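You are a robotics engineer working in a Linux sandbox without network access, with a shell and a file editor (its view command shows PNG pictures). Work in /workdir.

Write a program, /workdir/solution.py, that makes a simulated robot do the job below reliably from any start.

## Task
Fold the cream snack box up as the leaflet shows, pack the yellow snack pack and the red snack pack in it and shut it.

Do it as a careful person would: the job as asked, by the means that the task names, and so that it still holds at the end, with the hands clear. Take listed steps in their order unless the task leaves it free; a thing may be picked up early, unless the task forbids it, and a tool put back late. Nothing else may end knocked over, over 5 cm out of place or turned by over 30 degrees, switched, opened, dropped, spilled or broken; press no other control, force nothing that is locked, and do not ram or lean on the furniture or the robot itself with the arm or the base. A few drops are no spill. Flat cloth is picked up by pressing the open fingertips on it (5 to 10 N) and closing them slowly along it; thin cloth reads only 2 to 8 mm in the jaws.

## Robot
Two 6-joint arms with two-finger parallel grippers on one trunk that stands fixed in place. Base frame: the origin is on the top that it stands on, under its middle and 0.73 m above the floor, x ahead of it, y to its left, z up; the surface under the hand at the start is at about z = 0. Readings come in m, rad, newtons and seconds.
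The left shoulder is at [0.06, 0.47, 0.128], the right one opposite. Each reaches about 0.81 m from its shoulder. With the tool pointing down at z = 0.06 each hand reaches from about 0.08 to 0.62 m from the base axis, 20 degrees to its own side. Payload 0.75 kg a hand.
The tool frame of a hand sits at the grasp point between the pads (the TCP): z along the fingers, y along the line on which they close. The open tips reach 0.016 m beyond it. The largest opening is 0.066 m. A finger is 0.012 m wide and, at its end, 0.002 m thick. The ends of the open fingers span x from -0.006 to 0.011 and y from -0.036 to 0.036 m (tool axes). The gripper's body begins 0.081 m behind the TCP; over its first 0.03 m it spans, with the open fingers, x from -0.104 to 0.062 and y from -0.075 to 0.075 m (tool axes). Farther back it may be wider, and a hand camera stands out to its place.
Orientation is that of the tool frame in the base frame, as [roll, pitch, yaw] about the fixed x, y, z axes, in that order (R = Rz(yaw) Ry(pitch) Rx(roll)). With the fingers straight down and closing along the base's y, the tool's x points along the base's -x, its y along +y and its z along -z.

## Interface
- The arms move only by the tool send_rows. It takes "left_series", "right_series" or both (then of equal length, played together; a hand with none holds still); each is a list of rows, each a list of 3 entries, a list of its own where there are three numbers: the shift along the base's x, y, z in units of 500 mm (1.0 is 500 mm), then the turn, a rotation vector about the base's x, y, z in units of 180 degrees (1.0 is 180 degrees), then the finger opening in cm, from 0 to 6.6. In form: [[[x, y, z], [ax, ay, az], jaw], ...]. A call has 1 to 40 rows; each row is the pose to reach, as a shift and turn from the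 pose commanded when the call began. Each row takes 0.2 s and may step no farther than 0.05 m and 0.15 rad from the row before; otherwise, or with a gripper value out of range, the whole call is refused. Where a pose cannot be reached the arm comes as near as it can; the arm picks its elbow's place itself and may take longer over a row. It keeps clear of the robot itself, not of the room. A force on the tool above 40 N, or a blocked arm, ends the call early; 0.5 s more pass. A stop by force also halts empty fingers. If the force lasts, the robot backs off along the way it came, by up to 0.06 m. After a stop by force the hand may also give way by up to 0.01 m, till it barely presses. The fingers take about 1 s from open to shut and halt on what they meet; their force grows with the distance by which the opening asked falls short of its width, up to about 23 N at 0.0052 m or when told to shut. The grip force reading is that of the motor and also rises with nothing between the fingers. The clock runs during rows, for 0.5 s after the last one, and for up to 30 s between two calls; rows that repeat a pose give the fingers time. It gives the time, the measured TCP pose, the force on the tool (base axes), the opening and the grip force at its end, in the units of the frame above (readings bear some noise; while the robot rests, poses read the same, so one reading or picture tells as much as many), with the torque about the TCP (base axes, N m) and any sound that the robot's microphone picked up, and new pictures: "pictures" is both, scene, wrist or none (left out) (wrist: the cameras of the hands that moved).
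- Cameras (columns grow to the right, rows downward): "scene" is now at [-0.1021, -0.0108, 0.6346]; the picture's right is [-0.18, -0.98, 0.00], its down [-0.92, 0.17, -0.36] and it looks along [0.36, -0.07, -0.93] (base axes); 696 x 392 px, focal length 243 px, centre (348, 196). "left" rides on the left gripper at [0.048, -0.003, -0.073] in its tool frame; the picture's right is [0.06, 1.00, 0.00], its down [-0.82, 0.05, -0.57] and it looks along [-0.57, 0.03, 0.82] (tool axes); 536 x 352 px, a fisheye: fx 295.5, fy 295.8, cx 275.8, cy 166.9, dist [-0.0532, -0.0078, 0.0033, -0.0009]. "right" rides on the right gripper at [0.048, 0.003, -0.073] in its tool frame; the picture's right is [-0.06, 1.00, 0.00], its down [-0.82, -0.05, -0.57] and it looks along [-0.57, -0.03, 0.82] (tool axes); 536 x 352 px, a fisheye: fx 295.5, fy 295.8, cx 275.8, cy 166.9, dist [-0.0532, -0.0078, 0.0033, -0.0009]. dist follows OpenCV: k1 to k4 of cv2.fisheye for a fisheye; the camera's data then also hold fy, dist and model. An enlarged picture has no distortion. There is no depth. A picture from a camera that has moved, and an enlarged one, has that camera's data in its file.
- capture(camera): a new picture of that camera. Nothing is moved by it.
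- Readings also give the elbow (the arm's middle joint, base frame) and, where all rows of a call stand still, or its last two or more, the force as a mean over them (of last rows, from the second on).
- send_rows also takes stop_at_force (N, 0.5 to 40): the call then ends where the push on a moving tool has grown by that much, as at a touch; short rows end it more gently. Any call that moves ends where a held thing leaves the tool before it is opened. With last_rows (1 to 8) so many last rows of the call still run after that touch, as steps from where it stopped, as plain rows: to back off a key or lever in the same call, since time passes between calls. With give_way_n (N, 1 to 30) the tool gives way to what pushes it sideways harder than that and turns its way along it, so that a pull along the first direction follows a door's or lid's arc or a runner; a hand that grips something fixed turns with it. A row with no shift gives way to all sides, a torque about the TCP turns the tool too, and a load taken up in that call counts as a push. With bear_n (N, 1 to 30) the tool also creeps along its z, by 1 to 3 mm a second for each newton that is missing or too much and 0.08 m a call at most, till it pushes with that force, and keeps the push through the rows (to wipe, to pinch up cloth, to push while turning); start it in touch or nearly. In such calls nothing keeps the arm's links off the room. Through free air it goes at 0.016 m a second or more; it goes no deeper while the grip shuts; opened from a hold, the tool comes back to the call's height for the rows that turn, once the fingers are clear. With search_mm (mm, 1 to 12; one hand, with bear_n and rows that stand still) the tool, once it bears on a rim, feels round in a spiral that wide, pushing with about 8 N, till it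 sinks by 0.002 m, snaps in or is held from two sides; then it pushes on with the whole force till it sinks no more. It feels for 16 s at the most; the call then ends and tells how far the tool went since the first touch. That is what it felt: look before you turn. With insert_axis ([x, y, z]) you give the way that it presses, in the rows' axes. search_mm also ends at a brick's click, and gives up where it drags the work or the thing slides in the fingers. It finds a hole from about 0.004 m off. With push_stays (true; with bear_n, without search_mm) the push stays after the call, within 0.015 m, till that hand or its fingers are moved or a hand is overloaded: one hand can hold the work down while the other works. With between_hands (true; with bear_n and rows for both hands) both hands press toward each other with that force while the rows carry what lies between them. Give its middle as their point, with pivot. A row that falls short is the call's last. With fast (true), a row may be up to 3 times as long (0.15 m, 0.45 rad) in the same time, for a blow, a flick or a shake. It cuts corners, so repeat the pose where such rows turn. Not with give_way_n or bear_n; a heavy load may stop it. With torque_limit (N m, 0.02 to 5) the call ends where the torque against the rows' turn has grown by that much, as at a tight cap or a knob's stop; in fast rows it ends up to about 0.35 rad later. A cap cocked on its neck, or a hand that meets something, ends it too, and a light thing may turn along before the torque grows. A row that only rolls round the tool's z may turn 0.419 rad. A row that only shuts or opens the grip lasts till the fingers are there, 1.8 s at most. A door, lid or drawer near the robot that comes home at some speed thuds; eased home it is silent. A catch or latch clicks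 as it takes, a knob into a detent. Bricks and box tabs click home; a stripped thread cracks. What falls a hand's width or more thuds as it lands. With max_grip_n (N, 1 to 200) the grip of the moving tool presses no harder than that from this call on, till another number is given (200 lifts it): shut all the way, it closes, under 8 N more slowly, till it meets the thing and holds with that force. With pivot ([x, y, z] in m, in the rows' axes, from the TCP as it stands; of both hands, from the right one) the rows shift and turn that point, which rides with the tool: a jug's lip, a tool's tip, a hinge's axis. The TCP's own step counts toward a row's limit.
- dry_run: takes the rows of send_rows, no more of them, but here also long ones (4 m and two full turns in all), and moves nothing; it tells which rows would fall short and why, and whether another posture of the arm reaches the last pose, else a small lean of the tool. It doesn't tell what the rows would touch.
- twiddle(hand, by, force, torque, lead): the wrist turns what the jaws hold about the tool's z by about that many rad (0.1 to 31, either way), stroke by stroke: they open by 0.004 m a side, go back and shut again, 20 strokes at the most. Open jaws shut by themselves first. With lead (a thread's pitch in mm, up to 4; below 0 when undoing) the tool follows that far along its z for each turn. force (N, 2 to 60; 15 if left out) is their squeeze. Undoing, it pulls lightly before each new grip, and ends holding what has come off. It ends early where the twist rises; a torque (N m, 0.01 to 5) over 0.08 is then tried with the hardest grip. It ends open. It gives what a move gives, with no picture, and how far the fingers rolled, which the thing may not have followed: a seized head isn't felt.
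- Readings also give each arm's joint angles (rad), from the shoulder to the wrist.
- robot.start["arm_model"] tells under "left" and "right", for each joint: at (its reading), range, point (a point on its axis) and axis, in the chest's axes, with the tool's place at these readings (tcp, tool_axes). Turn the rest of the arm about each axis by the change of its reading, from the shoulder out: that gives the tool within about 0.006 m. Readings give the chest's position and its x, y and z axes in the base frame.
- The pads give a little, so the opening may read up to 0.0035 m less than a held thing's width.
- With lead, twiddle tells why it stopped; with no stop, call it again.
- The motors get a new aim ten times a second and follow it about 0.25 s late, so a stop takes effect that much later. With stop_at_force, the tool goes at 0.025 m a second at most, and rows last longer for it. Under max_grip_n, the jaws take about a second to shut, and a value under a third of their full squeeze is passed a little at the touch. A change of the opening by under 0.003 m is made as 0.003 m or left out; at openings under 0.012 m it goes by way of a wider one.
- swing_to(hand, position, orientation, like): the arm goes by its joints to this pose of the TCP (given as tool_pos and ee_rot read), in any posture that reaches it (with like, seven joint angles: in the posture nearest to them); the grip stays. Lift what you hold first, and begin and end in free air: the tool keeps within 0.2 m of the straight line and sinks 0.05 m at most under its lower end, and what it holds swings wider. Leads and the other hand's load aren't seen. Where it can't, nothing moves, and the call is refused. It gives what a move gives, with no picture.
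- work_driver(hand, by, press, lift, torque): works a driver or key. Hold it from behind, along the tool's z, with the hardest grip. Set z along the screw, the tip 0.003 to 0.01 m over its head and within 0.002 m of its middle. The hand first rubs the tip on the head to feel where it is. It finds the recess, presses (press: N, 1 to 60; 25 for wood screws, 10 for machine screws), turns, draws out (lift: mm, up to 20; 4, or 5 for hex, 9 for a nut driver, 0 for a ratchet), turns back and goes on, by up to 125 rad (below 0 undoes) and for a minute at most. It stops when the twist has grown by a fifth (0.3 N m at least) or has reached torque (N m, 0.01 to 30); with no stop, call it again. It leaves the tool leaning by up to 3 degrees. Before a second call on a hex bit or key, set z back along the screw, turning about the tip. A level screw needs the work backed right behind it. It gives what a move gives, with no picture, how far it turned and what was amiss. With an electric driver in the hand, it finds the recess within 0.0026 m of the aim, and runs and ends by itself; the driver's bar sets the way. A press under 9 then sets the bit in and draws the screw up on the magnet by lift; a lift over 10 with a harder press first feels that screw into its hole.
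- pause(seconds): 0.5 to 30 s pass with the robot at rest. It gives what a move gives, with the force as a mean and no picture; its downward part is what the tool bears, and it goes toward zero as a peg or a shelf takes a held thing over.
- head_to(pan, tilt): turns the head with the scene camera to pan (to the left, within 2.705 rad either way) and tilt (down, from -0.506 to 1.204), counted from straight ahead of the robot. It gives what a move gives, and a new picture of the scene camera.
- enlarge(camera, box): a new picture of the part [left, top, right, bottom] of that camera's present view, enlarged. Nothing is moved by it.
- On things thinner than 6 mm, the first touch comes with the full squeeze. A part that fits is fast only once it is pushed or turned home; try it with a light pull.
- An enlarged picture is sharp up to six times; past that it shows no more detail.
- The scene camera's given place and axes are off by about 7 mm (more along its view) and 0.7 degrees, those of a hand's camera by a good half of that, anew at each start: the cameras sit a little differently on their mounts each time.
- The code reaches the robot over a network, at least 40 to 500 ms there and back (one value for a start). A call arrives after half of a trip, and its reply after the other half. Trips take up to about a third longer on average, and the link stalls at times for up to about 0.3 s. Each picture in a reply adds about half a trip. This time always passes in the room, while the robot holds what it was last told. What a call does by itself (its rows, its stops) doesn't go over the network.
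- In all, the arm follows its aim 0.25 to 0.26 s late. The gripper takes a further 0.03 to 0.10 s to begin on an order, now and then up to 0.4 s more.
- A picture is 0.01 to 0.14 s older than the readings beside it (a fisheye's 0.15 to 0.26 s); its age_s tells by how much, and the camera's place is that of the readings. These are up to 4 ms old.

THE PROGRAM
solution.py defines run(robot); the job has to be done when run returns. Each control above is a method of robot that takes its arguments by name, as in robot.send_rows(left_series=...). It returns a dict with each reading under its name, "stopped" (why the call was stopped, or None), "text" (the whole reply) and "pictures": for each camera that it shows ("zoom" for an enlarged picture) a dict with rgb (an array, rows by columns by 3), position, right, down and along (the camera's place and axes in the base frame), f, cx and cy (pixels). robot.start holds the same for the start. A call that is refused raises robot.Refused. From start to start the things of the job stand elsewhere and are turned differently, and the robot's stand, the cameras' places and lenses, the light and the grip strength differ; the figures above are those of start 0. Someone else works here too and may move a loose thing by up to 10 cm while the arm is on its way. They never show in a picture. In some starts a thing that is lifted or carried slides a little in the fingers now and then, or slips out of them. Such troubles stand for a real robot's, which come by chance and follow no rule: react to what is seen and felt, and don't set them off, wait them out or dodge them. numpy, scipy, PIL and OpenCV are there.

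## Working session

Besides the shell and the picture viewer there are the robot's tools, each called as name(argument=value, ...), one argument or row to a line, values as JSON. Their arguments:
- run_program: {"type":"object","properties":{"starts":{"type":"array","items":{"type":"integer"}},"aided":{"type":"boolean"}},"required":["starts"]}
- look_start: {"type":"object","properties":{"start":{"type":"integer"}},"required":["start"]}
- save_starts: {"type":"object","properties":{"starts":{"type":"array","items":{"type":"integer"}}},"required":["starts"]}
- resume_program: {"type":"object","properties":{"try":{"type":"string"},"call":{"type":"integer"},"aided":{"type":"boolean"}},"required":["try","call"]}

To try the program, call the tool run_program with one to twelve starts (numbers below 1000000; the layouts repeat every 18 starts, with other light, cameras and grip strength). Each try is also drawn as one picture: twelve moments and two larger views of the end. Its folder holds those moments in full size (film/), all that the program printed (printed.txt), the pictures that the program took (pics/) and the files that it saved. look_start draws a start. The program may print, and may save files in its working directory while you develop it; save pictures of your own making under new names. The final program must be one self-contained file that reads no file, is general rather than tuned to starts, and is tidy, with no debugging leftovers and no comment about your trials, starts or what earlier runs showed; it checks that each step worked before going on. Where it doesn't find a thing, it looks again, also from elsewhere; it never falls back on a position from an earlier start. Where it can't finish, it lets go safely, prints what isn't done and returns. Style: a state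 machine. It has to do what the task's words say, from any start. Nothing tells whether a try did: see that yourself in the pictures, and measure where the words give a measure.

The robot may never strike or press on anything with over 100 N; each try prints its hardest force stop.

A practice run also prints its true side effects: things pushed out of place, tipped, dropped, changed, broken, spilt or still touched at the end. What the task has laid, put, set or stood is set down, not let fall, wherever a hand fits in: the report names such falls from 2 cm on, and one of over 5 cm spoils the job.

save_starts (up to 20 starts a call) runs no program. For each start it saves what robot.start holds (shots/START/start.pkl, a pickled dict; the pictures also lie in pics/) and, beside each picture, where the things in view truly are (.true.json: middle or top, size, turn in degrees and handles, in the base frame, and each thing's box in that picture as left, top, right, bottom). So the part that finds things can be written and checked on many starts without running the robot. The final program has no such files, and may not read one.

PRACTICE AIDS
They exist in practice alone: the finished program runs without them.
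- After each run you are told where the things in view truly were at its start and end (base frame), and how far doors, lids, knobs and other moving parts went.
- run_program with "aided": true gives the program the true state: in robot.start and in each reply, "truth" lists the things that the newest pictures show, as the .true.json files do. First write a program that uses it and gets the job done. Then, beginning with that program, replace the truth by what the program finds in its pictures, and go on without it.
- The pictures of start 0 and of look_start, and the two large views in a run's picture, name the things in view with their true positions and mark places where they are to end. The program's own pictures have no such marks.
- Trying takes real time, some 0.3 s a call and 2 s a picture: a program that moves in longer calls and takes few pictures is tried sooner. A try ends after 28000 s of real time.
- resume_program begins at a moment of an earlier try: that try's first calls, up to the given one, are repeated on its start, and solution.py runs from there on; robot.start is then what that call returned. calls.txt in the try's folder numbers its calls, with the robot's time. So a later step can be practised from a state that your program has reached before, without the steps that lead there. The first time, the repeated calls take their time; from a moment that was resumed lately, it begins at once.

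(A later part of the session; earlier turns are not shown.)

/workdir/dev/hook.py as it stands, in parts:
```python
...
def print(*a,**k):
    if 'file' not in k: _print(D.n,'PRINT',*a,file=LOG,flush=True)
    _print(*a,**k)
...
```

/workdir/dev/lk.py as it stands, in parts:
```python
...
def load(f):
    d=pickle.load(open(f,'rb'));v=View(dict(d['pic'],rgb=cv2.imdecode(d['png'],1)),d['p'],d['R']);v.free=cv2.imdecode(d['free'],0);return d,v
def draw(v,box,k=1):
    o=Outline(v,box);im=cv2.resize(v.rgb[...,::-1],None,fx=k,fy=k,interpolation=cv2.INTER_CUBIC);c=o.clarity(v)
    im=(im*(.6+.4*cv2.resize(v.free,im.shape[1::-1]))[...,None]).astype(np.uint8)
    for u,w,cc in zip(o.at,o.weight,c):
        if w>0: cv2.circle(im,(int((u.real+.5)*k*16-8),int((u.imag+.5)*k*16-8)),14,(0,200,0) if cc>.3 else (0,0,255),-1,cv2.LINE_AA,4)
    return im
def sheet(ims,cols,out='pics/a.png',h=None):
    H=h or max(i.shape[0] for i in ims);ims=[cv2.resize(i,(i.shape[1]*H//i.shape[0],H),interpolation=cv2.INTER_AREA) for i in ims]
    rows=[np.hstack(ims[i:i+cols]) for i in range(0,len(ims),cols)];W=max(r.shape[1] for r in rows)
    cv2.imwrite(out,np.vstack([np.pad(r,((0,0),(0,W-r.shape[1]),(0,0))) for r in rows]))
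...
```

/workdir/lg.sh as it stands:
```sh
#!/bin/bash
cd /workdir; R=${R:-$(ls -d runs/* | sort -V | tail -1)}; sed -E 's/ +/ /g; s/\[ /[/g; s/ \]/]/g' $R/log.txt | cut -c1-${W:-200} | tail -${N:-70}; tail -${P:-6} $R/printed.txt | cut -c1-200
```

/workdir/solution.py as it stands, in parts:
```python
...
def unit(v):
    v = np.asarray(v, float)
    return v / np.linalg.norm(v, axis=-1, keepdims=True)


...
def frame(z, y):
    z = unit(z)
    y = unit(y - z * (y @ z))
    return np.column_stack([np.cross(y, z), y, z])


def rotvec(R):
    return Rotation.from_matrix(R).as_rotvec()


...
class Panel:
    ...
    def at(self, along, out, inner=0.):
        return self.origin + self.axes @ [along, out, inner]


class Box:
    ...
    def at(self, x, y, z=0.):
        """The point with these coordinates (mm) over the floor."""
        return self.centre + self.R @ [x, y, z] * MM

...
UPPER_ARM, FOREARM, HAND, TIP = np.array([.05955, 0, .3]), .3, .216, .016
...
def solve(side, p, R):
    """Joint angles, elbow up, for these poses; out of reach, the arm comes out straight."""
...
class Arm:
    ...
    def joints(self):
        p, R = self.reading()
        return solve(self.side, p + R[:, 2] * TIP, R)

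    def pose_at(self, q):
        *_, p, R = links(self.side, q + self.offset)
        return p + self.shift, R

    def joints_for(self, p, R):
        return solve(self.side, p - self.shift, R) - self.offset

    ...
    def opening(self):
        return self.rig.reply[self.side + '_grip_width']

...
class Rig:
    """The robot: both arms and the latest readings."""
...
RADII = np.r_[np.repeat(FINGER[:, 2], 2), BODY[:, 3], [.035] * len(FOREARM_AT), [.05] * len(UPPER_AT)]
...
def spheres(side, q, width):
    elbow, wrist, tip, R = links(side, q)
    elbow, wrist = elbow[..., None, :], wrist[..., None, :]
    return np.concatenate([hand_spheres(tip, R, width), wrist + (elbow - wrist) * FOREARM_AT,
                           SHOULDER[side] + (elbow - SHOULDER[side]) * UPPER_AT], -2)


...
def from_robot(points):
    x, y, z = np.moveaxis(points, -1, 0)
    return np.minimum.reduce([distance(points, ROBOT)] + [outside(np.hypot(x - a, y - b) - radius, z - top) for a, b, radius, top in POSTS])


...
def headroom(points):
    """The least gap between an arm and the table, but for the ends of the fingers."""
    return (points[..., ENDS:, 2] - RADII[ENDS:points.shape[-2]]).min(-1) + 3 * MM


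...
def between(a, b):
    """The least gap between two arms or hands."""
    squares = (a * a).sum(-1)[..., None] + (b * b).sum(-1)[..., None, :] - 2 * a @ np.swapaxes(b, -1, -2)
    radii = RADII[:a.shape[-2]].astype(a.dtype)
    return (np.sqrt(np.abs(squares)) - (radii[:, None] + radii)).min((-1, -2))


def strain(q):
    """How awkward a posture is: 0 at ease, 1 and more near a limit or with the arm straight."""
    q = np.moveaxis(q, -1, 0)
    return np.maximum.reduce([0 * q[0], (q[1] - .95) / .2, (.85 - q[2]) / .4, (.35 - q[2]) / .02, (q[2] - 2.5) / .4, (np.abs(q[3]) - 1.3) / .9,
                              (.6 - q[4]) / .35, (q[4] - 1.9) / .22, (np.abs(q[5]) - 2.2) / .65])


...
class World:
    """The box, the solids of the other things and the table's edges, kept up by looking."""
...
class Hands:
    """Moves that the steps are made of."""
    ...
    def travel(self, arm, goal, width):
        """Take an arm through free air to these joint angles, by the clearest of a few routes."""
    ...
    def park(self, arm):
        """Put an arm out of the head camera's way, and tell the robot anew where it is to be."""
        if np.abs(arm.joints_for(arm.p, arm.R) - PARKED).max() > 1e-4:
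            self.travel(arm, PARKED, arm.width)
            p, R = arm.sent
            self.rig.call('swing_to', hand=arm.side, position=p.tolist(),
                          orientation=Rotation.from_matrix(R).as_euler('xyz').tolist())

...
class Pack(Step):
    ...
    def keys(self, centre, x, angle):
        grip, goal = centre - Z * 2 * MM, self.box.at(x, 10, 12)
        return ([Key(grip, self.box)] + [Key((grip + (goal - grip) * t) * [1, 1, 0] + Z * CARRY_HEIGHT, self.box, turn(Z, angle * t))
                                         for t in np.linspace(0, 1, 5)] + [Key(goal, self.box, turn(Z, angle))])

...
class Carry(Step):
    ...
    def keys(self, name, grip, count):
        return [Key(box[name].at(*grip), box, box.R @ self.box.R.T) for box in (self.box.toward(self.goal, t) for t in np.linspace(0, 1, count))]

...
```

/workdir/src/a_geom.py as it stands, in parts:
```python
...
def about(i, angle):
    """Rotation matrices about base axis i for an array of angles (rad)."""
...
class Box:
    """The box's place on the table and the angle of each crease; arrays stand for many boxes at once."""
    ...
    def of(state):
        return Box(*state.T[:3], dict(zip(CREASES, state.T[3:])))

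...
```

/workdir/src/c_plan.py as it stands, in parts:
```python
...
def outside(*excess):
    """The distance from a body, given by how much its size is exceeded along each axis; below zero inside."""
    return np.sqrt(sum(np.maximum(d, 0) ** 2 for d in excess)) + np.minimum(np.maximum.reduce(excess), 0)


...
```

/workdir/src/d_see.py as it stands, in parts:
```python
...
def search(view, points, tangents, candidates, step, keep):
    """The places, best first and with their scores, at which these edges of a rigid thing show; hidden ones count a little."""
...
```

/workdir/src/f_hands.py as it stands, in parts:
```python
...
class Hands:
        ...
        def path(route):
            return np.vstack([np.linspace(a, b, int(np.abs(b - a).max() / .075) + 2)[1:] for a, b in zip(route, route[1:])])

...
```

```bash
cd /workdir && ls old old/src_ctx5; grep -n "def " old/src_ctx5/*.py | cut -c1-150 | sed -n 40,100p; for r in runs/053* runs/054* runs/055*; do echo $r; R=$r N=16 W=170 P=0 ./lg.sh; done
```

```text
old:
src_ctx5

old/src_ctx5:
a_geom.py
b_rig.py
c_plan.py
f_hands.py
g_fold.py
h_lid.py
i_shut.py
j_pack.py
old/src_ctx5/b_rig.py:115:    def __init__(self, robot):
old/src_ctx5/b_rig.py:119:    def other(self, arm):
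old/src_ctx5/b_rig.py:122:    def call(self, name, **arguments):
old/src_ctx5/b_rig.py:129:    def move(self, ways, step=.02, carrying=False, **options):
old/src_ctx5/b_rig.py:160:    def short_steps(goals):
old/src_ctx5/c_plan.py:15:def spheres(side, q, width):
old/src_ctx5/c_plan.py:23:def distance(points, solids):
old/src_ctx5/c_plan.py:32:def post(x, y, radius, top):
old/src_ctx5/c_plan.py:38:def robot_solids():
old/src_ctx5/c_plan.py:50:def room(points, solids, skip=0):
old/src_ctx5/c_plan.py:55:def fixed_room(points, solids):
old/src_ctx5/c_plan.py:62:def between(a, b):
old/src_ctx5/c_plan.py:68:def strain(q):
old/src_ctx5/c_plan.py:75:def crowding(gap, ample=.025):
old/src_ctx5/c_plan.py:86:    def __init__(self, arm, keys, tools, width, solids, touched, cost=0., keep=25):
old/src_ctx5/c_plan.py:105:    def __init__(self, choice, keys, way=None):
old/src_ctx5/c_plan.py:113:def pair(first, second, together=False):
old/src_ctx5/c_plan.py:124:def leaning(arm, p, tilts=(0, 15, 30, 42, 52), rolls=(-120, -80, -40, 0, 40, 80, 120)):
old/src_ctx5/c_plan.py:133:def astride(outward, alongs, leans):
old/src_ctx5/f_hands.py:9:def finger(R, width=0., side=None):
old/src_ctx5/f_hands.py:22:def behind_edge(panel, along, tip, outward, depth, short=0.):
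old/src_ctx5/f_hands.py:32:def behind_face(panel, along, out, tip):
old/src_ctx5/f_hands.py:39:def short_of(panel, p, tip):
old/src_ctx5/f_hands.py:47:def sole(tip):
old/src_ctx5/f_hands.py:55:    def __init__(self, rig):
old/src_ctx5/f_hands.py:58:    def but(self, *names):
old/src_ctx5/f_hands.py:62:    def solids(self):
old/src_ctx5/f_hands.py:65:    def gap(self, arm, q, width):
old/src_ctx5/f_hands.py:71:    def travel(self, arm, goal, width):
old/src_ctx5/f_hands.py:75:        def raised(q, by):
old/src_ctx5/f_hands.py:78:        def path(route):
old/src_ctx5/f_hands.py:81:        def cost(route):
old/src_ctx5/f_hands.py:93:    def hover(self, arm, p, R, width=0., height=HOVER):
old/src_ctx5/f_hands.py:96:    def park(self, arm):
old/src_ctx5/f_hands.py:104:    def press(self, arm, p, force, tip=None):
old/src_ctx5/f_hands.py:114:    def lift_off(self, arm, height=HOVER):
old/src_ctx5/f_hands.py:121:    def cast(self, strokes, touched, spots):
old/src_ctx5/f_hands.py:143:    def take_up(self, plan, start, width=0.):
old/src_ctx5/f_hands.py:151:    def leave(self, plan):
old/src_ctx5/g_fold.py:9:def grid(xs, ys, best, weight=.1):
old/src_ctx5/g_fold.py:13:def across(outward, leans, best, weight=.15):
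old/src_ctx5/g_fold.py:22:    def plan_lift(self, shares, angle, alongs, spots):
old/src_ctx5/g_fold.py:33:    def family(name):
old/src_ctx5/g_fold.py:36:    def lift(self, plan, shares, angle, push, tabs=0.):
old/src_ctx5/g_fold.py:41:        def bent(t):
old/src_ctx5/g_fold.py:65:    def plan_ear(self, name, angle=155):
old/src_ctx5/g_fold.py:79:    def fold_ear(self, plan, name, angle):
old/src_ctx5/g_fold.py:84:        def way(t, force):
old/src_ctx5/g_fold.py:102:    def through(self, names, keys, step=5):
old/src_ctx5/g_fold.py:108:    def plan_raise(self, names, keys, alongs, spots):
old/src_ctx5/g_fold.py:117:    def raise_up(self, plan, names, keys, pushes, hold, short=0., jam=0, step=5, edgewise=11):
old/src_ctx5/g_fold.py:127:        def way(box, load=1.):
old/src_ctx5/g_fold.py:161:    def rolled(self):
old/src_ctx5/g_fold.py:167:    def plan_roll(self):
old/src_ctx5/g_fold.py:175:    def roll(self, plan):
old/src_ctx5/g_fold.py:208:    def plan_drag(self, goal):
old/src_ctx5/g_fold.py:228:    def between(self, goal, t):
old/src_ctx5/g_fold.py:232:    def drag(self, goal):
old/src_ctx5/h_lid.py:13:def endwise(outward, normal, end, tilts, best):
old/src_ctx5/h_lid.py:22:    def reaches(self, name):
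old/src_ctx5/h_lid.py:29:    def swung(self, name, angle):
runs/053_start6
6 LOOK LS90 RS90 LF90 RF90 LB88 RB86 F90 T80 I99 @198,-186,2 168/0
19 LOOK P0.5 LW0.7 RW0.6 @229,-66,2 -180/0
21 LOOK P0.5 LW0.7 RW0.6 @229,-66,2 -180/0
PLAN 0.64 0.04 right z [3.1 -2.6 -9.1] x [9.5 0.9 3.] hold [-30. -10. 3.] z [0.8 4.9 -8.7]
28 hooked r [45.3 329.2 8.5] e [-0.4 5.9 0.7] F [-4.1 -16.3 -16.5] w52 g5 P0.5 RW0.6 @229,-66,2 -180/0
30 raise[10, 4, 0] r [45.2 310.8 70.8] e [-0.5 -1.9 0.9] F [-0. -3.6 1.] w51 g1 B7.5 L8.0 P1.0 RW0.5 @229,-66,2 -180/0
32 raise[23, 8, 0] r [46.3 282.3 137.6] e [0.6 -3.3 1.2] F [-0.4 -0.9 0.7] w50 g0 P1.0 @229,-66,2 -180/0
34 raise[39, 9, 0] r [47.7 234.3 194.2] e [2. -2.4 -0.1] F [-0.5 -0.9 1.3] w50 g0 RW0.5 @229,-66,2 -180/0
36 raise[56, 11, 0] r [46.9 168.6 228.] e [1.1 -1. -1.2] F [-1.3 -1.9 1.2] w50 g0 @229,-66,2 -180/0
38 raise[72, 12, 0] r [47.4 98. 246.1] e [1.7 -0.9 -0.4] F [-0.9 -3.1 2.3] w50 g0 @229,-66,2 -180/0
40 raise[88, 13, 0] r [45.7 26.4 246.7] e [-0. -0.5 0.7] F [-2. -1.5 1.1] w50 g0 @229,-66,2 -180/0
42 raise[92, 27, 0] r [45.8 -30.8 225.9] e [0.1 -0.5 -0.1] F [-1.3 -3.5 0.1] w50 g0 @229,-66,2 -180/0
44 raise[92, 45, 0] r [44. -75.5 189.3] e [-1.8 0.2 -1.4] F [-1.8 -3.9 1.7] w50 g0 @229,-66,2 -180/0
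46 held r [43.8 -76.6 189.3] e [-1.9 -0.9 -1.4] F [-1.4 -2.7 0.5] w50 g0 @229,-66,2 -180/0
left @229,-65,2 -180/0
57 LOOK P0.9 LW0.7 RW0.5 @229,-65,2 -180/0
runs/054_start6
13 hooked r [45.6 316.9 8.8] e [-0.1 -2.5 0.9] F [-1.1 -3.9 -6.8] w50 g1 P0.4 LW0.7 RW0.6 @229,-64,2 -180/0
15 raise[5, 6, 0] r [45.8 312.3 52.8] e [0.1 -0.2 0.5] F [-1.5 -5.8 0.6] w51 g3 B4.7 L6.6 P0.4 LW0.7 RW0.5 @229,-64,2 -180/0
17 raise[10, 12, 0] r [45.8 300.7 94.9] e [0.1 0.3 -0.2] F [-0.9 -5.1 1.3] w51 g3 B9.5 L12 P2.0 LW0.7 RW0.5 @229,-64,2 -180/0
19 raise[16, 17, 1] r [46.1 279.2 135.5] e [0.4 -1.2 -0.1] F [0.9 -4.3 0.8] w51 g1 B11 L23 P3.1 LW0.7 RW0.5 @229,-64,2 -180/0
21 raise[26, 18, 1] r [47. 248.8 173.6] e [1.3 -2.4 -0.7] F [-1.1 -1.2 1.] w50 g0 L3.5 P0.7 LW0.7 RW0.6 @229,-64,2 -180/0
23 raise[36, 20, 1] r [47.9 211.8 201.3] e [2.2 -1.1 -0.3] F [-1.3 -1. 1.6] w50 g0 L3.5 P0.7 RW0.6 @229,-64,2 -180/0
25 raise[46, 21, 1] r [45.3 168.6 219.7] e [-0.4 -0.8 -1.4] F [-1.4 -0.5 0.6] w50 g0 L3.5 LW0.7 RW0.6 @229,-64,2 -180/0
27 raise[57, 22, 2] r [46.9 125.2 234.6] e [1.2 -0.2 -0.3] F [-1.1 -2. 1.4] w50 g0 L3.5 LW0.7 @229,-64,2 -180/0
29 raise[68, 22, 2] r [47.2 78.9 242.5] e [1.5 -0.9 0.] F [-1. -1.7 1.6] w50 g0 L3.5 LW0.7 @229,-64,2 -180/0
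31 raise[79, 23, 2] r [45.2 33.1 241.3] e [-0.5 -0.4 0.4] F [-0.7 -1.3 1.3] w50 g0 L3.5 LW0.7 @229,-64,2 -180/0
33 raise[90, 23, 2] r [44.3 -12.3 229.7] e [-1.4 -0.8 -0.6] F [-0.6 -1.8 0.6] w50 g0 L3.5 LW0.7 @229,-64,2 -180/0
35 raise[92, 33, 2] r [45.6 -44.5 211.5] e [-0.1 0.9 -0.4] F [-1.5 -2.7 1.7] w50 g0 L3.5 LW0.7 @229,-64,2 -180/0
37 raise[92, 45, 2] r [44.3 -72.9 185.8] e [-1.4 0.4 -1.8] F [-1.4 -3.4 1.6] w50 g0 L3.5 LW0.7 @229,-64,2 -180/0
39 held r [44.3 -73.7 185.9] e [-1.4 -0.4 -1.6] F [-0.7 -3.1 1.7] w50 g0 L3.5 LW0.7 @229,-64,2 -180/0
left L3.9 LW0.7 @229,-62,2 -179/0
50 LOOK L3.9 P0.7 LW0.7 RW0.5 @229,-62,2 -179/0
runs/055_start6
1 LOOK LS90 RS90 LF90 RF90 LB88 RB86 F90 T80 I99 L3.9 P0.7 LW0.7 RW0.5 @229,-62,2 -179/0
6 LOOK LS90 RS90 LF90 RF90 LB88 RB86 F90 T80 I99 L3.9 P0.7 LW0.7 RW0.5 @229,-62,2 -179/0
PLAN 0.58 0.04 right z [3.1 -2.6 -9.1] x [9.5 0.9 3.] hold [-30. -10. 3.] z [0.9 4.9 -8.7]
11 hooked r [44.3 322. 9.2] e [-1.4 -0.7 -0.4] F [1.1 -0.5 -1.8] w50 g0 L4.0 P0.7 RW0.5 @229,-60,2 -179/0
13 raise[7, 10, 0] r [45.8 301.1 65.5] e [0.1 -2. 0.2] F [-1. -1.1 2.9] w50 g1 B5.1 L14 P0.7 RW0.5 @229,-60,2 -179/0
15 raise[17, 17, 1] r [46.4 272.2 128.5] e [0.7 -2.5 0.7] F [0.6 -0.7 2.6] w50 g0 B14 L22 P1.7 RW0.5 @229,-60,2 -179/0
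17 raise[32, 19, 1] r [46.7 227.5 184.4] e [1. 0.2 0.7] F [-1.4 -1.3 1.2] w50 g0 B26 L26 P2.4 RW0.5 @229,-60,2 -179/0
19 raise[47, 21, 1] r [46.7 167.1 222.3] e [1. 1. -0.6] F [-1.7 -1.6 1.9] w50 g1 B39 L31 P2.5 RW0.5 @229,-60,2 -179/0
21 raise[64, 22, 1] r [46.2 98.8 243.3] e [0.5 0.6 0.2] F [-0.9 -2.7 1.1] w50 g0 B56 L30 P2.4 RW0.5 @229,-60,2 -179/0
23 raise[80, 23, 1] r [45.3 26.3 242.9] e [-0.4 -0.4 0.4] F [-1.2 -2.5 0.8] w50 g0 B74 L30 P2.4 RW0.5 @229,-60,2 -179/0
25 raise[92, 29, 1] r [44.9 -33.9 222.] e [-0.8 0.5 -0.] F [-1.5 -3. 0.9] w50 g0 B90 L29 P2.4 LW0.7 @229,-60,2 -179/0
27 raise[92, 45, 1] r [45.1 -74.3 189.] e [-0.6 0.2 -0.7] F [-2.4 -4.2 1.1] w50 g0 B90 L45 P2.3 LW0.7 @229,-60,2 -179/0
29 held r [45. -75.1 188.7] e [-0.7 -0.6 -1.] F [-0.3 -2.2 0.6] w50 g0 B90 L46 P2.3 LW0.7 @229,-60,2 -179/0
left B42 L21 P1.5 LW0.7 @228,-59,2 -179/0
40 LOOK B42 L21 P1.5 LW0.7 RW0.5 @228,-59,2 -179/0
```

```bash
cd /workdir && export OMP_NUM_THREADS=1 OPENBLAS_NUM_THREADS=1 && cat > dev/pk.py <<'E'
import sys;sys.path.insert(0,'dev')
from lk import *
for f in sys.argv[1:]:
    d=pickle.load(open(f,'rb'));T=d['T'];b=T['cream snack box'];R=about(2,np.radians(b['yaw']))
    print(f[-8:-4],'tilt',b.get('tilt'),*[(k[0],((np.array(T[k]['centre'])-b['centre'])@R*1e3).round(),round((T[k]['yaw']-b['yaw']+90)%180-90)) for k in('yellow snack pack','red snack pack') if k in T])
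E
cd runs/077_start14; L="look0974.pkl look0998.pkl look1016.pkl look1037.pkl look1059.pkl look1065.pkl look1098.pkl look1116.pkl"; cd ../..; F=$(for l in $L; do echo runs/077_start14/$l; done); python dev/pk.py $F; python - $F <<'E'
import sys;sys.path.insert(0,'dev')
from lk import *
ims=[]
for f in sys.argv[1:]:
    d,v=load(f);ims.append(draw(v,Box.of(d['est'])))
sheet(ims,4,h=400)
E
```

```text
0974 tilt 0 ('y', array([214., 214.,  18.]), 56) ('r', array([264., 294.,  18.]), 60)
0998 tilt 0 ('y', array([44.,  9., 12.]), -9) ('r', array([309., 250.,  18.]), 51)
1016 tilt 0 ('y', array([45.,  9., 12.]), -9) ('r', array([304., 127.,  18.]), 37)
1037 tilt 0 ('y', array([45.,  9., 12.]), -9) ('r', array([-38.,  11.,  12.]), 0)
1059 tilt 0 ('y', array([48.,  3., 12.]), -12) ('r', array([-36.,   9.,  12.]), -2)
1065 tilt 0 ('y', array([48.,  3., 12.]), -12) ('r', array([-36.,   9.,  12.]), -2)
1098 tilt 0 ('y', array([47.,  2., 12.]), -12) ('r', array([-38.,   9.,  12.]), -2)
1116 tilt 0 ('y', array([61.,  1., 12.]), 0) ('r', array([ 7.,  3., 12.]), 0)
```

View /workdir/pics/a.png

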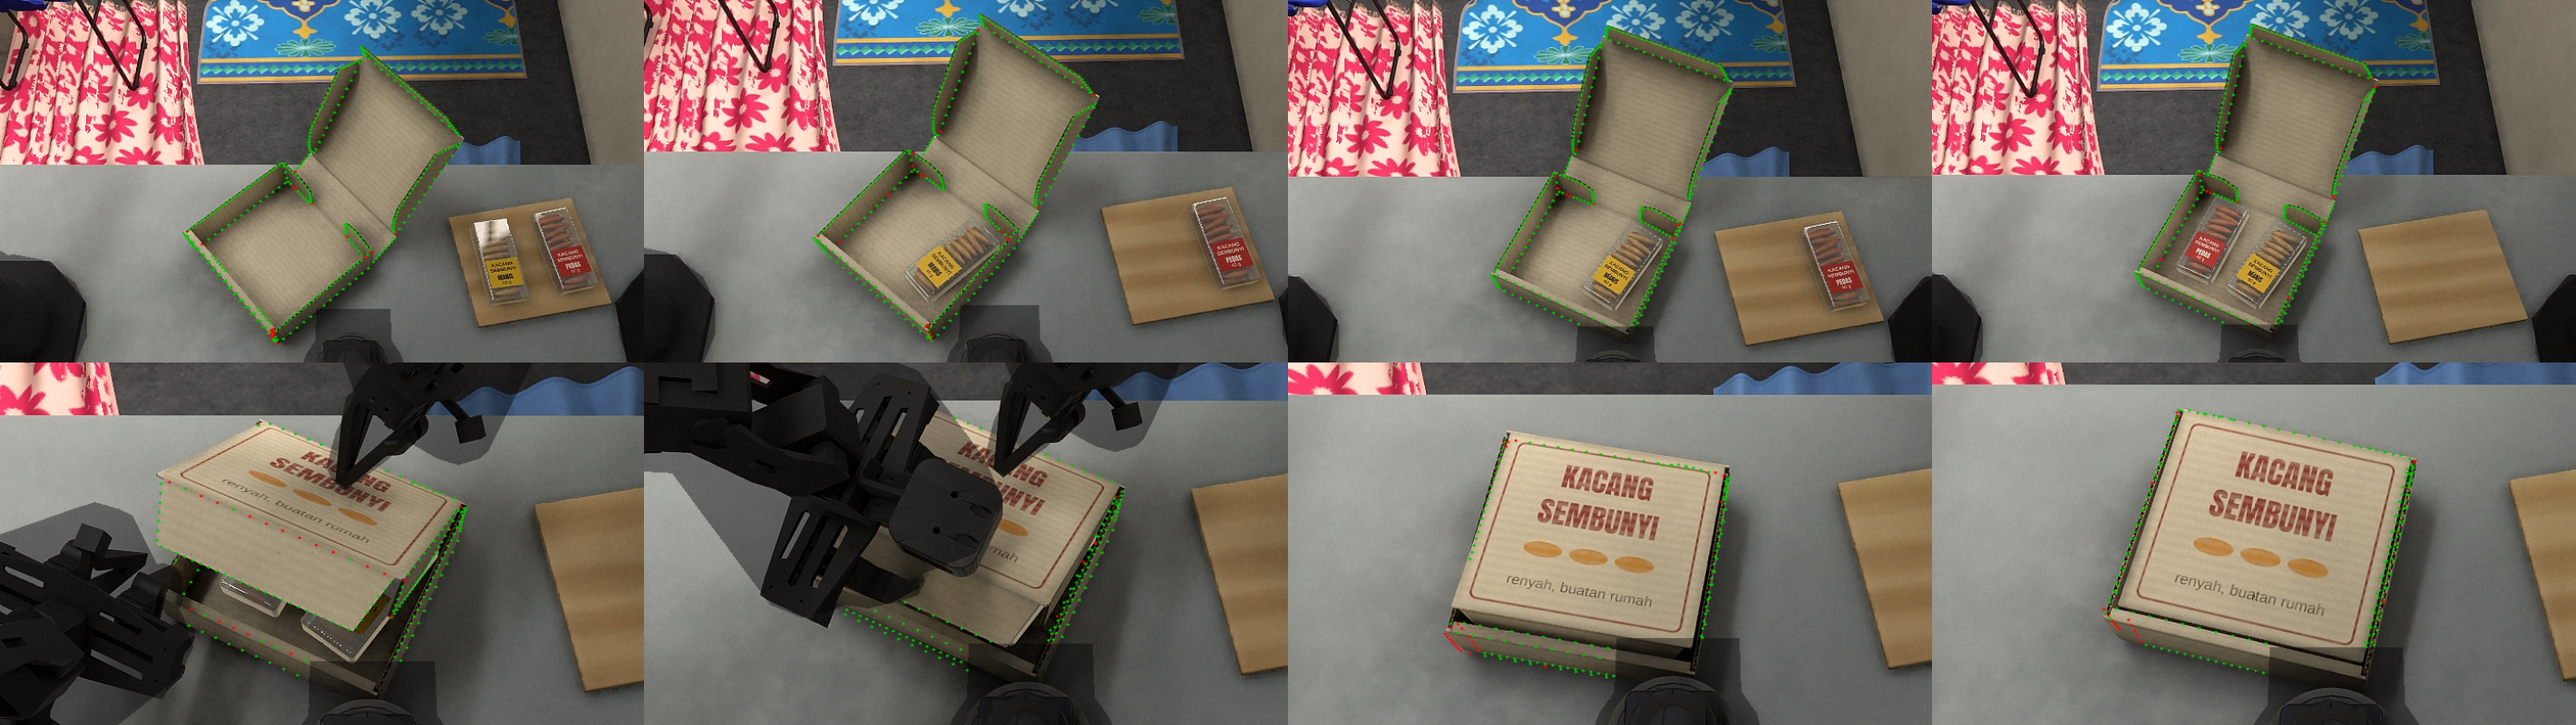

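```bash
cd /workdir && cat > dev/g1.py <<'E'

import pickle,time
def run(robot):
    rig=Rig(robot);h=Hands(World(rig));L=open('log.txt','w')
    for a in rig.arms: h.park(a)
    def dry(poses):
        return robot.dry_run(**{a.side+'_series':[[((p-R[:,2]*TIP-a.sent[0])/.5).tolist(),(rotvec(R@a.sent[1].T)/np.pi).tolist(),0.] for p,R in ps] for a,ps in poses.items()})
    R=frame(-Z,Y);t=time.time()
    r=dry({rig.right:[(np.array([x,-.47,.05]),R) for x in (.3,.25,.22,.2,.18,.16,.14,.12,.2,.3)]});print(r.keys(),r['text'],file=L)
    r=dry({rig.right:[(np.array([x,-.1,.03]),R) for x in (.3,.2)]+[(np.array([x,0,.03]),R) for x in (.2,.15,.13,.11,.09,.07,.15,.2)]});print(r['text'],file=L)
    r=dry({a:[(np.array([.25,s*y,.05]),R) for y in (.3,.2,.12,.1,.09,.08,.07,.06,.04,.1,.2)] for a,s in zip(rig.arms,(1,-1))});print(r['text'],time.time()-t,file=L)
E
cat src/[a-f]_*.py dev/g1.py > solution.py
```

```text
(no output)
```

run_program(
  starts=[6],
  aided=true,
)

```text
start 6: the program ran to its end; ended at 9 s after 7 calls; force stops 0; side effects: none; picture: runs/078_start6/film.png
truly, at the start (base frame, m): cream snack box middle [0.135, -0.14, 0.002], turned -180.0 degrees; yellow snack pack middle [0.164, 0.227, 0.02], turned -94.0 degrees; cream snack box inside top [0.135, -0.142, 0.003], turned -180.0 degrees; red snack pack middle [0.16, 0.133, 0.02], turned -90.0 degrees; box leaflet middle [0.461, -0.215, 0.133], turned -86.0 degrees; cream snack box left side middle [0.255, -0.139, 0.002], turned to 0.0 degrees (shut 90.0, open 0.0); cream snack box left back ear middle [0.255, -0.251, 0.002], turned to 0.0 degrees (shut 90.0, open 0.0); cream snack box left front ear middle [0.254, -0.027, 0.002], turned to -0.0 degrees (shut 90.0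, open 0.0); small board middle [0.162, 0.18, 0.005], turned -92.0 degrees; cream snack box back wall middle [0.135, -0.252, 0.002], turned to -0.0 degrees (shut 90.0, open 0.0); cream snack box front wall middle [0.135, -0.028, 0.002], turned to -0.0 degrees (shut 90.0, open 0.0); cream snack box inner wall middle [0.134, 0.03, 0.002], turned to -0.0 degrees (shut 90.0, open 0.0); cream snack box left lid wing middle [0.245, -0.362, 0.002], turned to 0.0 degrees (shut 90.0, open 0.0); cream snack box wall top middle [0.135, 0.001, 0.002], turned to -0.0 degrees (shut 90.0, open 0.0); cream snack box lid middle [0.136, -0.359, 0.002], turned to 0.0 degrees (shut 90.0, open 0.0); cream snack box right side middle [0.015, -0.14, 0.002], turned to 0.0 degrees (shut 90.0, open 0.0)
truly, at the end (base frame, m): cream snack box middle [0.135, -0.14, 0.002], turned -180.0 degrees; yellow snack pack middle [0.164, 0.227, 0.02], turned -94.0 degrees; cream snack box inside top [0.135, -0.142, 0.003], turned -180.0 degrees; red snack pack middle [0.16, 0.133, 0.02], turned -90.0 degrees; box leaflet middle [0.461, -0.215, 0.133], turned -86.0 degrees; cream snack box left lid wing middle [0.245, -0.362, 0.002], turned to 0.0 degrees (shut 90.0, open 0.0); cream snack box lid flap middle [0.136, -0.462, 0.002], turned to 0.0 degrees (shut 90.0, open 0.0); cream snack box left back ear middle [0.255, -0.251, 0.002], turned to 0.0 degrees (shut 90.0, open 0.0); cream snack box lid middle [0.136, -0.359, 0.002], turned to 0.0 degrees (shut 90.0, open 0.0)
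truly, parts that move: cream snack box left side turns from 90 (shut) to 0 (open) degrees: 0 at the start, 0 to 0 on the way, 0 at the end; cream snack box left back ear turns from 90 (shut) to 0 (open) degrees: 0 at the start, 0 to 0 on the way, 0 at the end; cream snack box left front ear turns from 90 (shut) to 0 (open) degrees: -0 at the start, -0 to -0 on the way, -0 at the end; cream snack box back wall turns from 90 (shut) to 0 (open) degrees: -0 at the start, -0 to -0 on the way, -0 at the end; cream snack box front wall turns from 90 (shut) to 0 (open) degrees: -0 at the start, -0 to -0 on the way, -0 at the end; cream snack box inner wall turns from 90 (shut) to 0 (open) degrees: -0 at the start, -0 to -0 on the way, -0 at the end; cream snack box left lid wing turns from 90 (shut) to 0 (open) degrees: 0 at the start, 0 to 0 on the way, 0 at the end; cream snack box wall top turns from 90 (shut) to 0 (open) degrees: -0 at the start, -0 to -0 on the way, -0 at the end
```

```bash
cd /workdir && N=30 W=1200 P=2 ./lg.sh
```

```text
dict_keys(['stopped', 'text', 'right hand would fall short', 'truth', 'pictures']) right hand would fall short: row 5, 6, 7, 8, 9 (row 5: the arm would meet the robot's body; short by 0.006 m and 0.0 rad; another posture of the arm reaches the last pose)
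every row is in reach
every row is in reach 0.609283447265625
```

```bash
cd /workdir && cat > dev/g1.py <<'E'

import pickle,time
def run(robot):
    rig=Rig(robot);w=World(rig);h=Hands(w);L=open('log.txt','w');rng=np.random.default_rng(1);OUT=[]
    for a in rig.arms: h.park(a)
    def dry(a,ps,width):
        return robot.dry_run(**{a.side+'_series':[[((p-R[:,2]*TIP-a.sent[0])/.5).tolist(),(rotvec(R@a.sent[1].T)/np.pi).tolist(),width*100] for p,R in ps]})['text']
    def tool(n):
        az=rng.uniform(0,2*np.pi,n);return about(2,az)@about(0,np.radians(rng.uniform(0,58,n)))@about(2,rng.uniform(0,2*np.pi,n))@frame(-Z,Y)
    def probes(kind,a,low,high,gap,count,extra=None):
        done=0;t0=time.time()
        while done<count and time.time()-t0<150:
            n=3000;R=tool(n);end=rng.uniform(low,high,(n,3));start=end+unit(rng.normal(size=(n,3))*[1,1,.6])*.13
            qs,qe=solve(a.side,start,R),solve(a.side,end,R);gs,ge=gap(spheres(a.side,qs,0.)),gap(spheres(a.side,qe,0.))
            ok=(strain(qs)<.9)&(strain(qe)<.9)&(gs>.04)&(ge<-.025)&(start[:,2]>0)&(np.abs(qs-qe).max(1)<.9)&(from_robot(spheres(a.side,qs,0.)[:,:-2]).min(1)>.06)
            for i in np.flatnonzero(ok)[:count-done]:
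                width=rng.choice([0,.06]);q0=a.joints_for(a.p,a.R);up=solve(a.side,start[i]+Z*.1,R[i])
                lead=[a.pose_at(q0+(up-q0)*t) for t in (.25,.5,.75,1)]
                ps=[(start[i]+(end[i]-start[i])*t,R[i]) for t in np.linspace(0,1,14)]
                try: text=dry(a,lead+ps,width)
                except robot.Refused as e: text='refused '+str(e)
                OUT.append((kind,a.side,start[i],end[i],R[i],width,text,extra));done+=1
        print(kind,done,time.time()-t0,file=L,flush=True);pickle.dump(OUT,open('guard.pkl','wb'))
    body=lambda at:(from_robot(at[...,:-2,:])-RADII[:-2]).min(-1)
    probes('pole',rig.right,(-.02,-.16,0),(.16,.16,.16),body,300)
    probes('base',rig.right,(.05,-.62,0),(.26,-.28,.28),body,300)
    k=0
    while k<9:
        R=tool(1)[0];p=rng.uniform((.16,-.08,.1),(.25,.1,.13));q=solve('left',p,R);at=spheres('left',q,0.)
        if strain(q)>.7 or body(at)<.05 or headroom(at)<.08 or at[:,0].max()>.31: continue
        h.travel(rig.left,q,0. if k%2 else .06);k+=1;ql=rig.left.joints();wl=rig.left.opening();at=spheres('left',ql,wl)
        probes('arm',rig.right,p-(.15,.2,.1),p+(.15,.1,.1),lambda s:between(s,at),70,(ql,wl,rig.left.sent))
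    h.park(rig.left)
E
cat src/[a-f]_*.py dev/g1.py > solution.py
```

```text
(no output)
```

run_program(
  starts=[14],
  aided=true,
)

```text
start 14: the program ran to its end; ended at 387 s after 1260 calls; force stops 0; side effects: none; picture: runs/079_start14/film.png
truly, at the start (base frame, m): cream snack box middle [0.188, 0.069, 0.002], turned -7.0 degrees; yellow snack pack middle [0.157, -0.205, 0.02], turned -82.0 degrees; cream snack box inside top [0.188, 0.071, 0.003], turned -7.0 degrees; red snack pack middle [0.174, -0.298, 0.02], turned -78.0 degrees; cream snack box right side middle [0.307, 0.054, 0.002], turned to 0.0 degrees (shut 90.0, open 0.0); cream snack box right front ear middle [0.292, -0.058, 0.002], turned to -0.0 degrees (shut 90.0, open 0.0); cream snack box right back ear middle [0.32, 0.165, 0.002], turned to 0.0 degrees (shut 90.0, open 0.0); cream snack box front wall middle [0.174, -0.043, 0.002], turned to -0.0 degrees (shut 90.0, open 0.0); cream snack box wall top middle [0.17, -0.071, 0.002], turned to -0.0 degrees (shut 90.0, open 0.0); cream snack box back wall middle [0.202, 0.18, 0.002], turned to -0.0 degrees (shut 90.0, open 0.0); cream snack box inner wall middle [0.167, -0.099, 0.002], turned to -0.0 degrees (shut 90.0, open 0.0); cream snack box right lid wing middle [0.324, 0.276, 0.002], turned to 0.0 degrees (shut 90.0, open 0.0); small board middle [0.165, -0.252, 0.005], turned -80.0 degrees; cream snack box left side middle [0.069, 0.084, 0.002], turned to 0.0 degrees (shut 90.0, open 0.0); cream snack box lid middle [0.215, 0.286, 0.002], turned to -0.0 degrees (shut 90.0, open 0.0); cream snack box left front ear middle [0.055, -0.028, 0.002], turned to -0.0 degrees (shut 90.0, open 0.0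)
truly, at the end (base frame, m): cream snack box middle [0.188, 0.069, 0.002], turned -7.0 degrees; yellow snack pack middle [0.157, -0.205, 0.02], turned -82.0 degrees; cream snack box inside top [0.188, 0.071, 0.003], turned -7.0 degrees; red snack pack middle [0.174, -0.298, 0.02], turned -78.0 degrees; cream snack box lid flap middle [0.228, 0.388, 0.002], turned to 0.0 degrees (shut 90.0, open 0.0); cream snack box right lid wing middle [0.324, 0.276, 0.002], turned to 0.0 degrees (shut 90.0, open 0.0); cream snack box lid middle [0.215, 0.286, 0.002], turned to -0.0 degrees (shut 90.0, open 0.0); cream snack box right back ear middle [0.32, 0.165, 0.002], turned to 0.0 degrees (shut 90.0, open 0.0); small board middle [0.165, -0.252, 0.005], turned -80.0 degrees
truly, parts that move: cream snack box right side turns from 90 (shut) to 0 (open) degrees: 0 at the start, 0 to 0 on the way, 0 at the end; cream snack box right front ear turns from 90 (shut) to 0 (open) degrees: -0 at the start, -0 to -0 on the way, -0 at the end; cream snack box right back ear turns from 90 (shut) to 0 (open) degrees: 0 at the start, 0 to 0 on the way, 0 at the end; cream snack box front wall turns from 90 (shut) to 0 (open) degrees: -0 at the start, -0 to -0 on the way, -0 at the end; cream snack box wall top turns from 90 (shut) to 0 (open) degrees: -0 at the start, -0 to -0 on the way, -0 at the end; cream snack box back wall turns from 90 (shut) to 0 (open) degrees: -0 at the start, -0 to -0 on the way, -0 at the end; cream snack box inner wall turns from 90 (shut) to 0 (open) degrees: -0 at the start, -0 to -0 on the way, -0 at the end; cream snack box right lid wing turns from 90 (shut) to 0 (open) degrees: 0 at the start, 0 to 0 on the way, 0 at the end
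```

```bash
cd /workdir && N=30 W=1200 P=2 ./lg.sh; cat > dev/g2.py <<'E'
import sys;sys.path.insert(0,'dev')
from lk import *
D=pickle.load(open('runs/079_start14/guard.pkl','rb'));S={'pole':[],'base':[],'arm':[]};free={k:[] for k in S};cnt=collections.Counter()
for kind,side,a,b,R,w,text,ex in D:
    m=re.search(r'\(row (\d+): ([^;]*); short by ([\d.]+) m',text)
    if not m: cnt[kind,text[:30]]+=1;free[kind].append((solve(side,b,R),w,ex));continue
    row=int(m[1])-5;cnt[kind,m[2][-22:],row>0]+=1
    if row>0 and 'meet' in m[2] and ('other' in m[2])==(kind=='arm'):
        p=a+(b-a)*row/13-unit(b-a)*min(float(m[3]),.01);S[kind].append((solve(side,p,R),w,ex))
if __name__=='__main__':
  print(cnt)
  for kind in S:
    for nm,X_ in('edge',S),('free',free):
        g=[];who=collections.Counter()
        for q,w,ex in X_[kind]:
            at=spheres('right',q,w)
            if kind=='arm': o=spheres('left',ex[0],ex[1]);d=(np.linalg.norm(at[:,None]-o,axis=-1)-RADII[:,None]-RADII).min(1)
            else: d=from_robot(at[:-2])-RADII[:-2]
            g.append(d.min());who[int(d.argmin())]+=1
        if g: print(kind,nm,len(g),np.quantile(g,[0,.1,.25,.5,.75,.9,.97,1])*1e3,sorted(who.items()))
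E
python dev/g2.py
```

```text
pole 300 97.82721781730652
base 300 109.34193420410156
arm 70 23.4510235786438
arm 70 25.162463426589966
arm 70 24.792500734329224
arm 70 23.789722442626953
arm 70 23.298070669174194
arm 70 26.731393337249756
arm 70 24.510340690612793
arm 70 25.472744464874268
arm 70 22.957926511764526
Counter({('arm', 'uld meet the other arm', True): 361, ('base', " meet the robot's body", True): 247, ('pole', " meet the robot's body", True): 189, ('arm', 'every row is in reach'): 145, ('arm', '(1 is at the shoulder)', False): 115, ('pole', '(1 is at the shoulder)', False): 72, ('base', '(1 is at the shoulder)', False): 47, ('pole', 'every row is in reach'): 29, ('pole', " meet the robot's body", False): 6, ('base', 'every row is in reach'): 5, ('arm', 'uld meet the other arm', False): 5, ('pole', 'the arm is stretched', False): 4, ('arm', 'the arm is stretched', False): 4, ('base', " meet the robot's body", False): 1})
pole edge 189 [-44.7 -31.3 -22.9 -14.4  -5.9   1.7  10.6  23.6] [(0, 7), (1, 3), (2, 6), (3, 1), (4, 8), (5, 5), (6, 7), (7, 2), (8, 10), (10, 1), (12, 28), (13, 29), (14, 1), (15, 61), (16, 2), (17, 2), (18, 5), (19, 10), (20, 1)]
pole free 29 [-46.9 -33.1 -31.3 -29.6 -26.4 -25.4 -25.3 -25.2] [(1, 2), (8, 1), (12, 3), (13, 12), (15, 4), (16, 1), (18, 2), (19, 4)]
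base edge 247 [-33.7 -19.5 -10.3   5.   23.7  35.1  44.9  55.6] [(0, 17), (1, 25), (2, 12), (3, 7), (4, 20), (5, 16), (6, 18), (7, 10), (8, 30), (12, 30), (13, 49), (15, 12), (18, 1)]
base free 5 [-33.  -31.9 -30.4 -28.7 -25.7 -23.3 -22.1 -21.7] [(1, 2), (8, 1), (15, 2)]
arm edge 361 [-44.4 -28.7 -19.6  -6.    3.4   8.7  13.7  33.2] [(0, 4), (1, 7), (2, 8), (3, 12), (4, 12), (5, 9), (6, 13), (7, 6), (8, 24), (9, 3), (10, 1), (11, 6), (12, 38), (13, 19), (14, 6), (15, 86), (16, 14), (17, 7), (18, 21), (19, 60), (20, 1), (21, 2), (22, 2)]
arm free 145 [-44.5 -38.4 -34.4 -31.  -27.3 -25.8 -25.2 -13.7] [(0, 1), (1, 1), (2, 1), (4, 2), (5, 1), (6, 4), (7, 5), (8, 12), (9, 4), (11, 5), (12, 21), (13, 18), (14, 2), (15, 64), (16, 4)]
```

```bash
cd /workdir && export OMP_NUM_THREADS=1 OPENBLAS_NUM_THREADS=1 && cat > dev/g3.py <<'E'
import sys;sys.path.insert(0,'dev')
from g2 import *
for kind,c in('base',(.06,-.47)),('pole',(0,0)):
  A=np.array([spheres('right',q,w)[:-2] for q,w,_ in S[kind]]);r=RADII[:-2]
  def gaps(x):
    d=outside(np.hypot(A[...,0]-c[0]-x[2],A[...,1]-c[1])-x[0],A[...,2]-x[1])-r;return d.min(1),d.argmin(1)
  best=min((least_squares(lambda x:gaps(x)[0],[r0,h0,0],loss='soft_l1',f_scale=.005) for r0 in(.03,.09) for h0 in(.1,.15,.2)),key=lambda s:s.cost)
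  g,i=gaps(best.x);print(kind,best.x*1e3,np.quantile(g,[0,.1,.25,.5,.75,.9,.97,1])*1e3)
  print('  ',[(k,int((i==k).sum()),int(np.median(g[i==k])*1e3),int(g[i==k].max()*1e3)) for k in np.unique(i).tolist()])
  z=A[np.arange(len(A)),i,2];print('  by z',[(int(lo*1e3),int(np.median(g[m])*1e3)) for lo in np.arange(0,.26,.03) for m in[(z>=lo)&(z<lo+.03)] if m.any()])
g=[];I=[]
for q,w,ex in S['arm']:
    at=spheres('right',q,w);o=spheres('left',ex[0],ex[1]);d=np.linalg.norm(at[:,None]-o,axis=-1)-RADII[:,None]-RADII;g.append(d.min());I.append(np.unravel_index(d.argmin(),d.shape))
g=np.array(g);I=np.array(I);print([(k,int(m.sum()),int(np.median(g[m])*1e3),int(g[m].max()*1e3)) for k in np.unique(I).tolist() for m in[(I==k).any(1)]])
E
python dev/g3.py
```

```text
base [108.5 111.3   4.8] [-27.8 -14.6  -8.3  -0.8   7.2  16.2  22.9  37.9]
   [(0, 49, -1, 23), (1, 53, -1, 37), (2, 16, -3, 5), (3, 19, 4, 13), (4, 21, 1, 23), (5, 29, -1, 29), (6, 4, 1, 17), (7, 5, -1, 11), (8, 14, 6, 18), (12, 10, 6, 29), (13, 22, -5, 10), (15, 4, 10, 19), (16, 1, 3, 3)]
  by z [(0, -4), (60, 3), (90, -5), (120, 6), (150, 29)]
pole [ 25.4 230.4 -20.5] [-28.2 -13.5  -6.6  -1.1  10.1  22.1  40.5  67.8]
   [(0, 3, 15, 19), (1, 3, 31, 41), (2, 1, 7, 7), (4, 5, 10, 49), (5, 4, 0, 35), (6, 3, -1, -1), (7, 3, 14, 25), (8, 14, 9, 36), (12, 40, -1, 55), (13, 29, -2, 27), (14, 3, 12, 19), (15, 58, -2, 67), (16, 3, -2, 6), (18, 3, -6, -1), (19, 15, -3, 18), (20, 2, 16, 29)]
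  by z [(30, 19), (60, 19), (90, 12), (120, 2), (150, -1), (180, -4), (210, -6), (240, -2)]
[(0, 4, -6, 11), (1, 9, -9, 15), (2, 12, -17, 0), (3, 18, -4, 14), (4, 21, -16, 33), (5, 36, -11, 10), (6, 23, -22, 8), (7, 14, -17, 9), (8, 93, -3, 24), (9, 11, -32, -19), (10, 3, -28, -12), (11, 15, -26, -9), (12, 80, -6, 25), (13, 36, -8, 15), (14, 11, -8, 5), (15, 132, -6, 19), (16, 20, -21, 1), (17, 20, -13, 13), (18, 40, 6, 19), (19, 102, 0, 33), (20, 1, 11, 11), (21, 3, 24, 25), (22, 2, 11, 19)]
```

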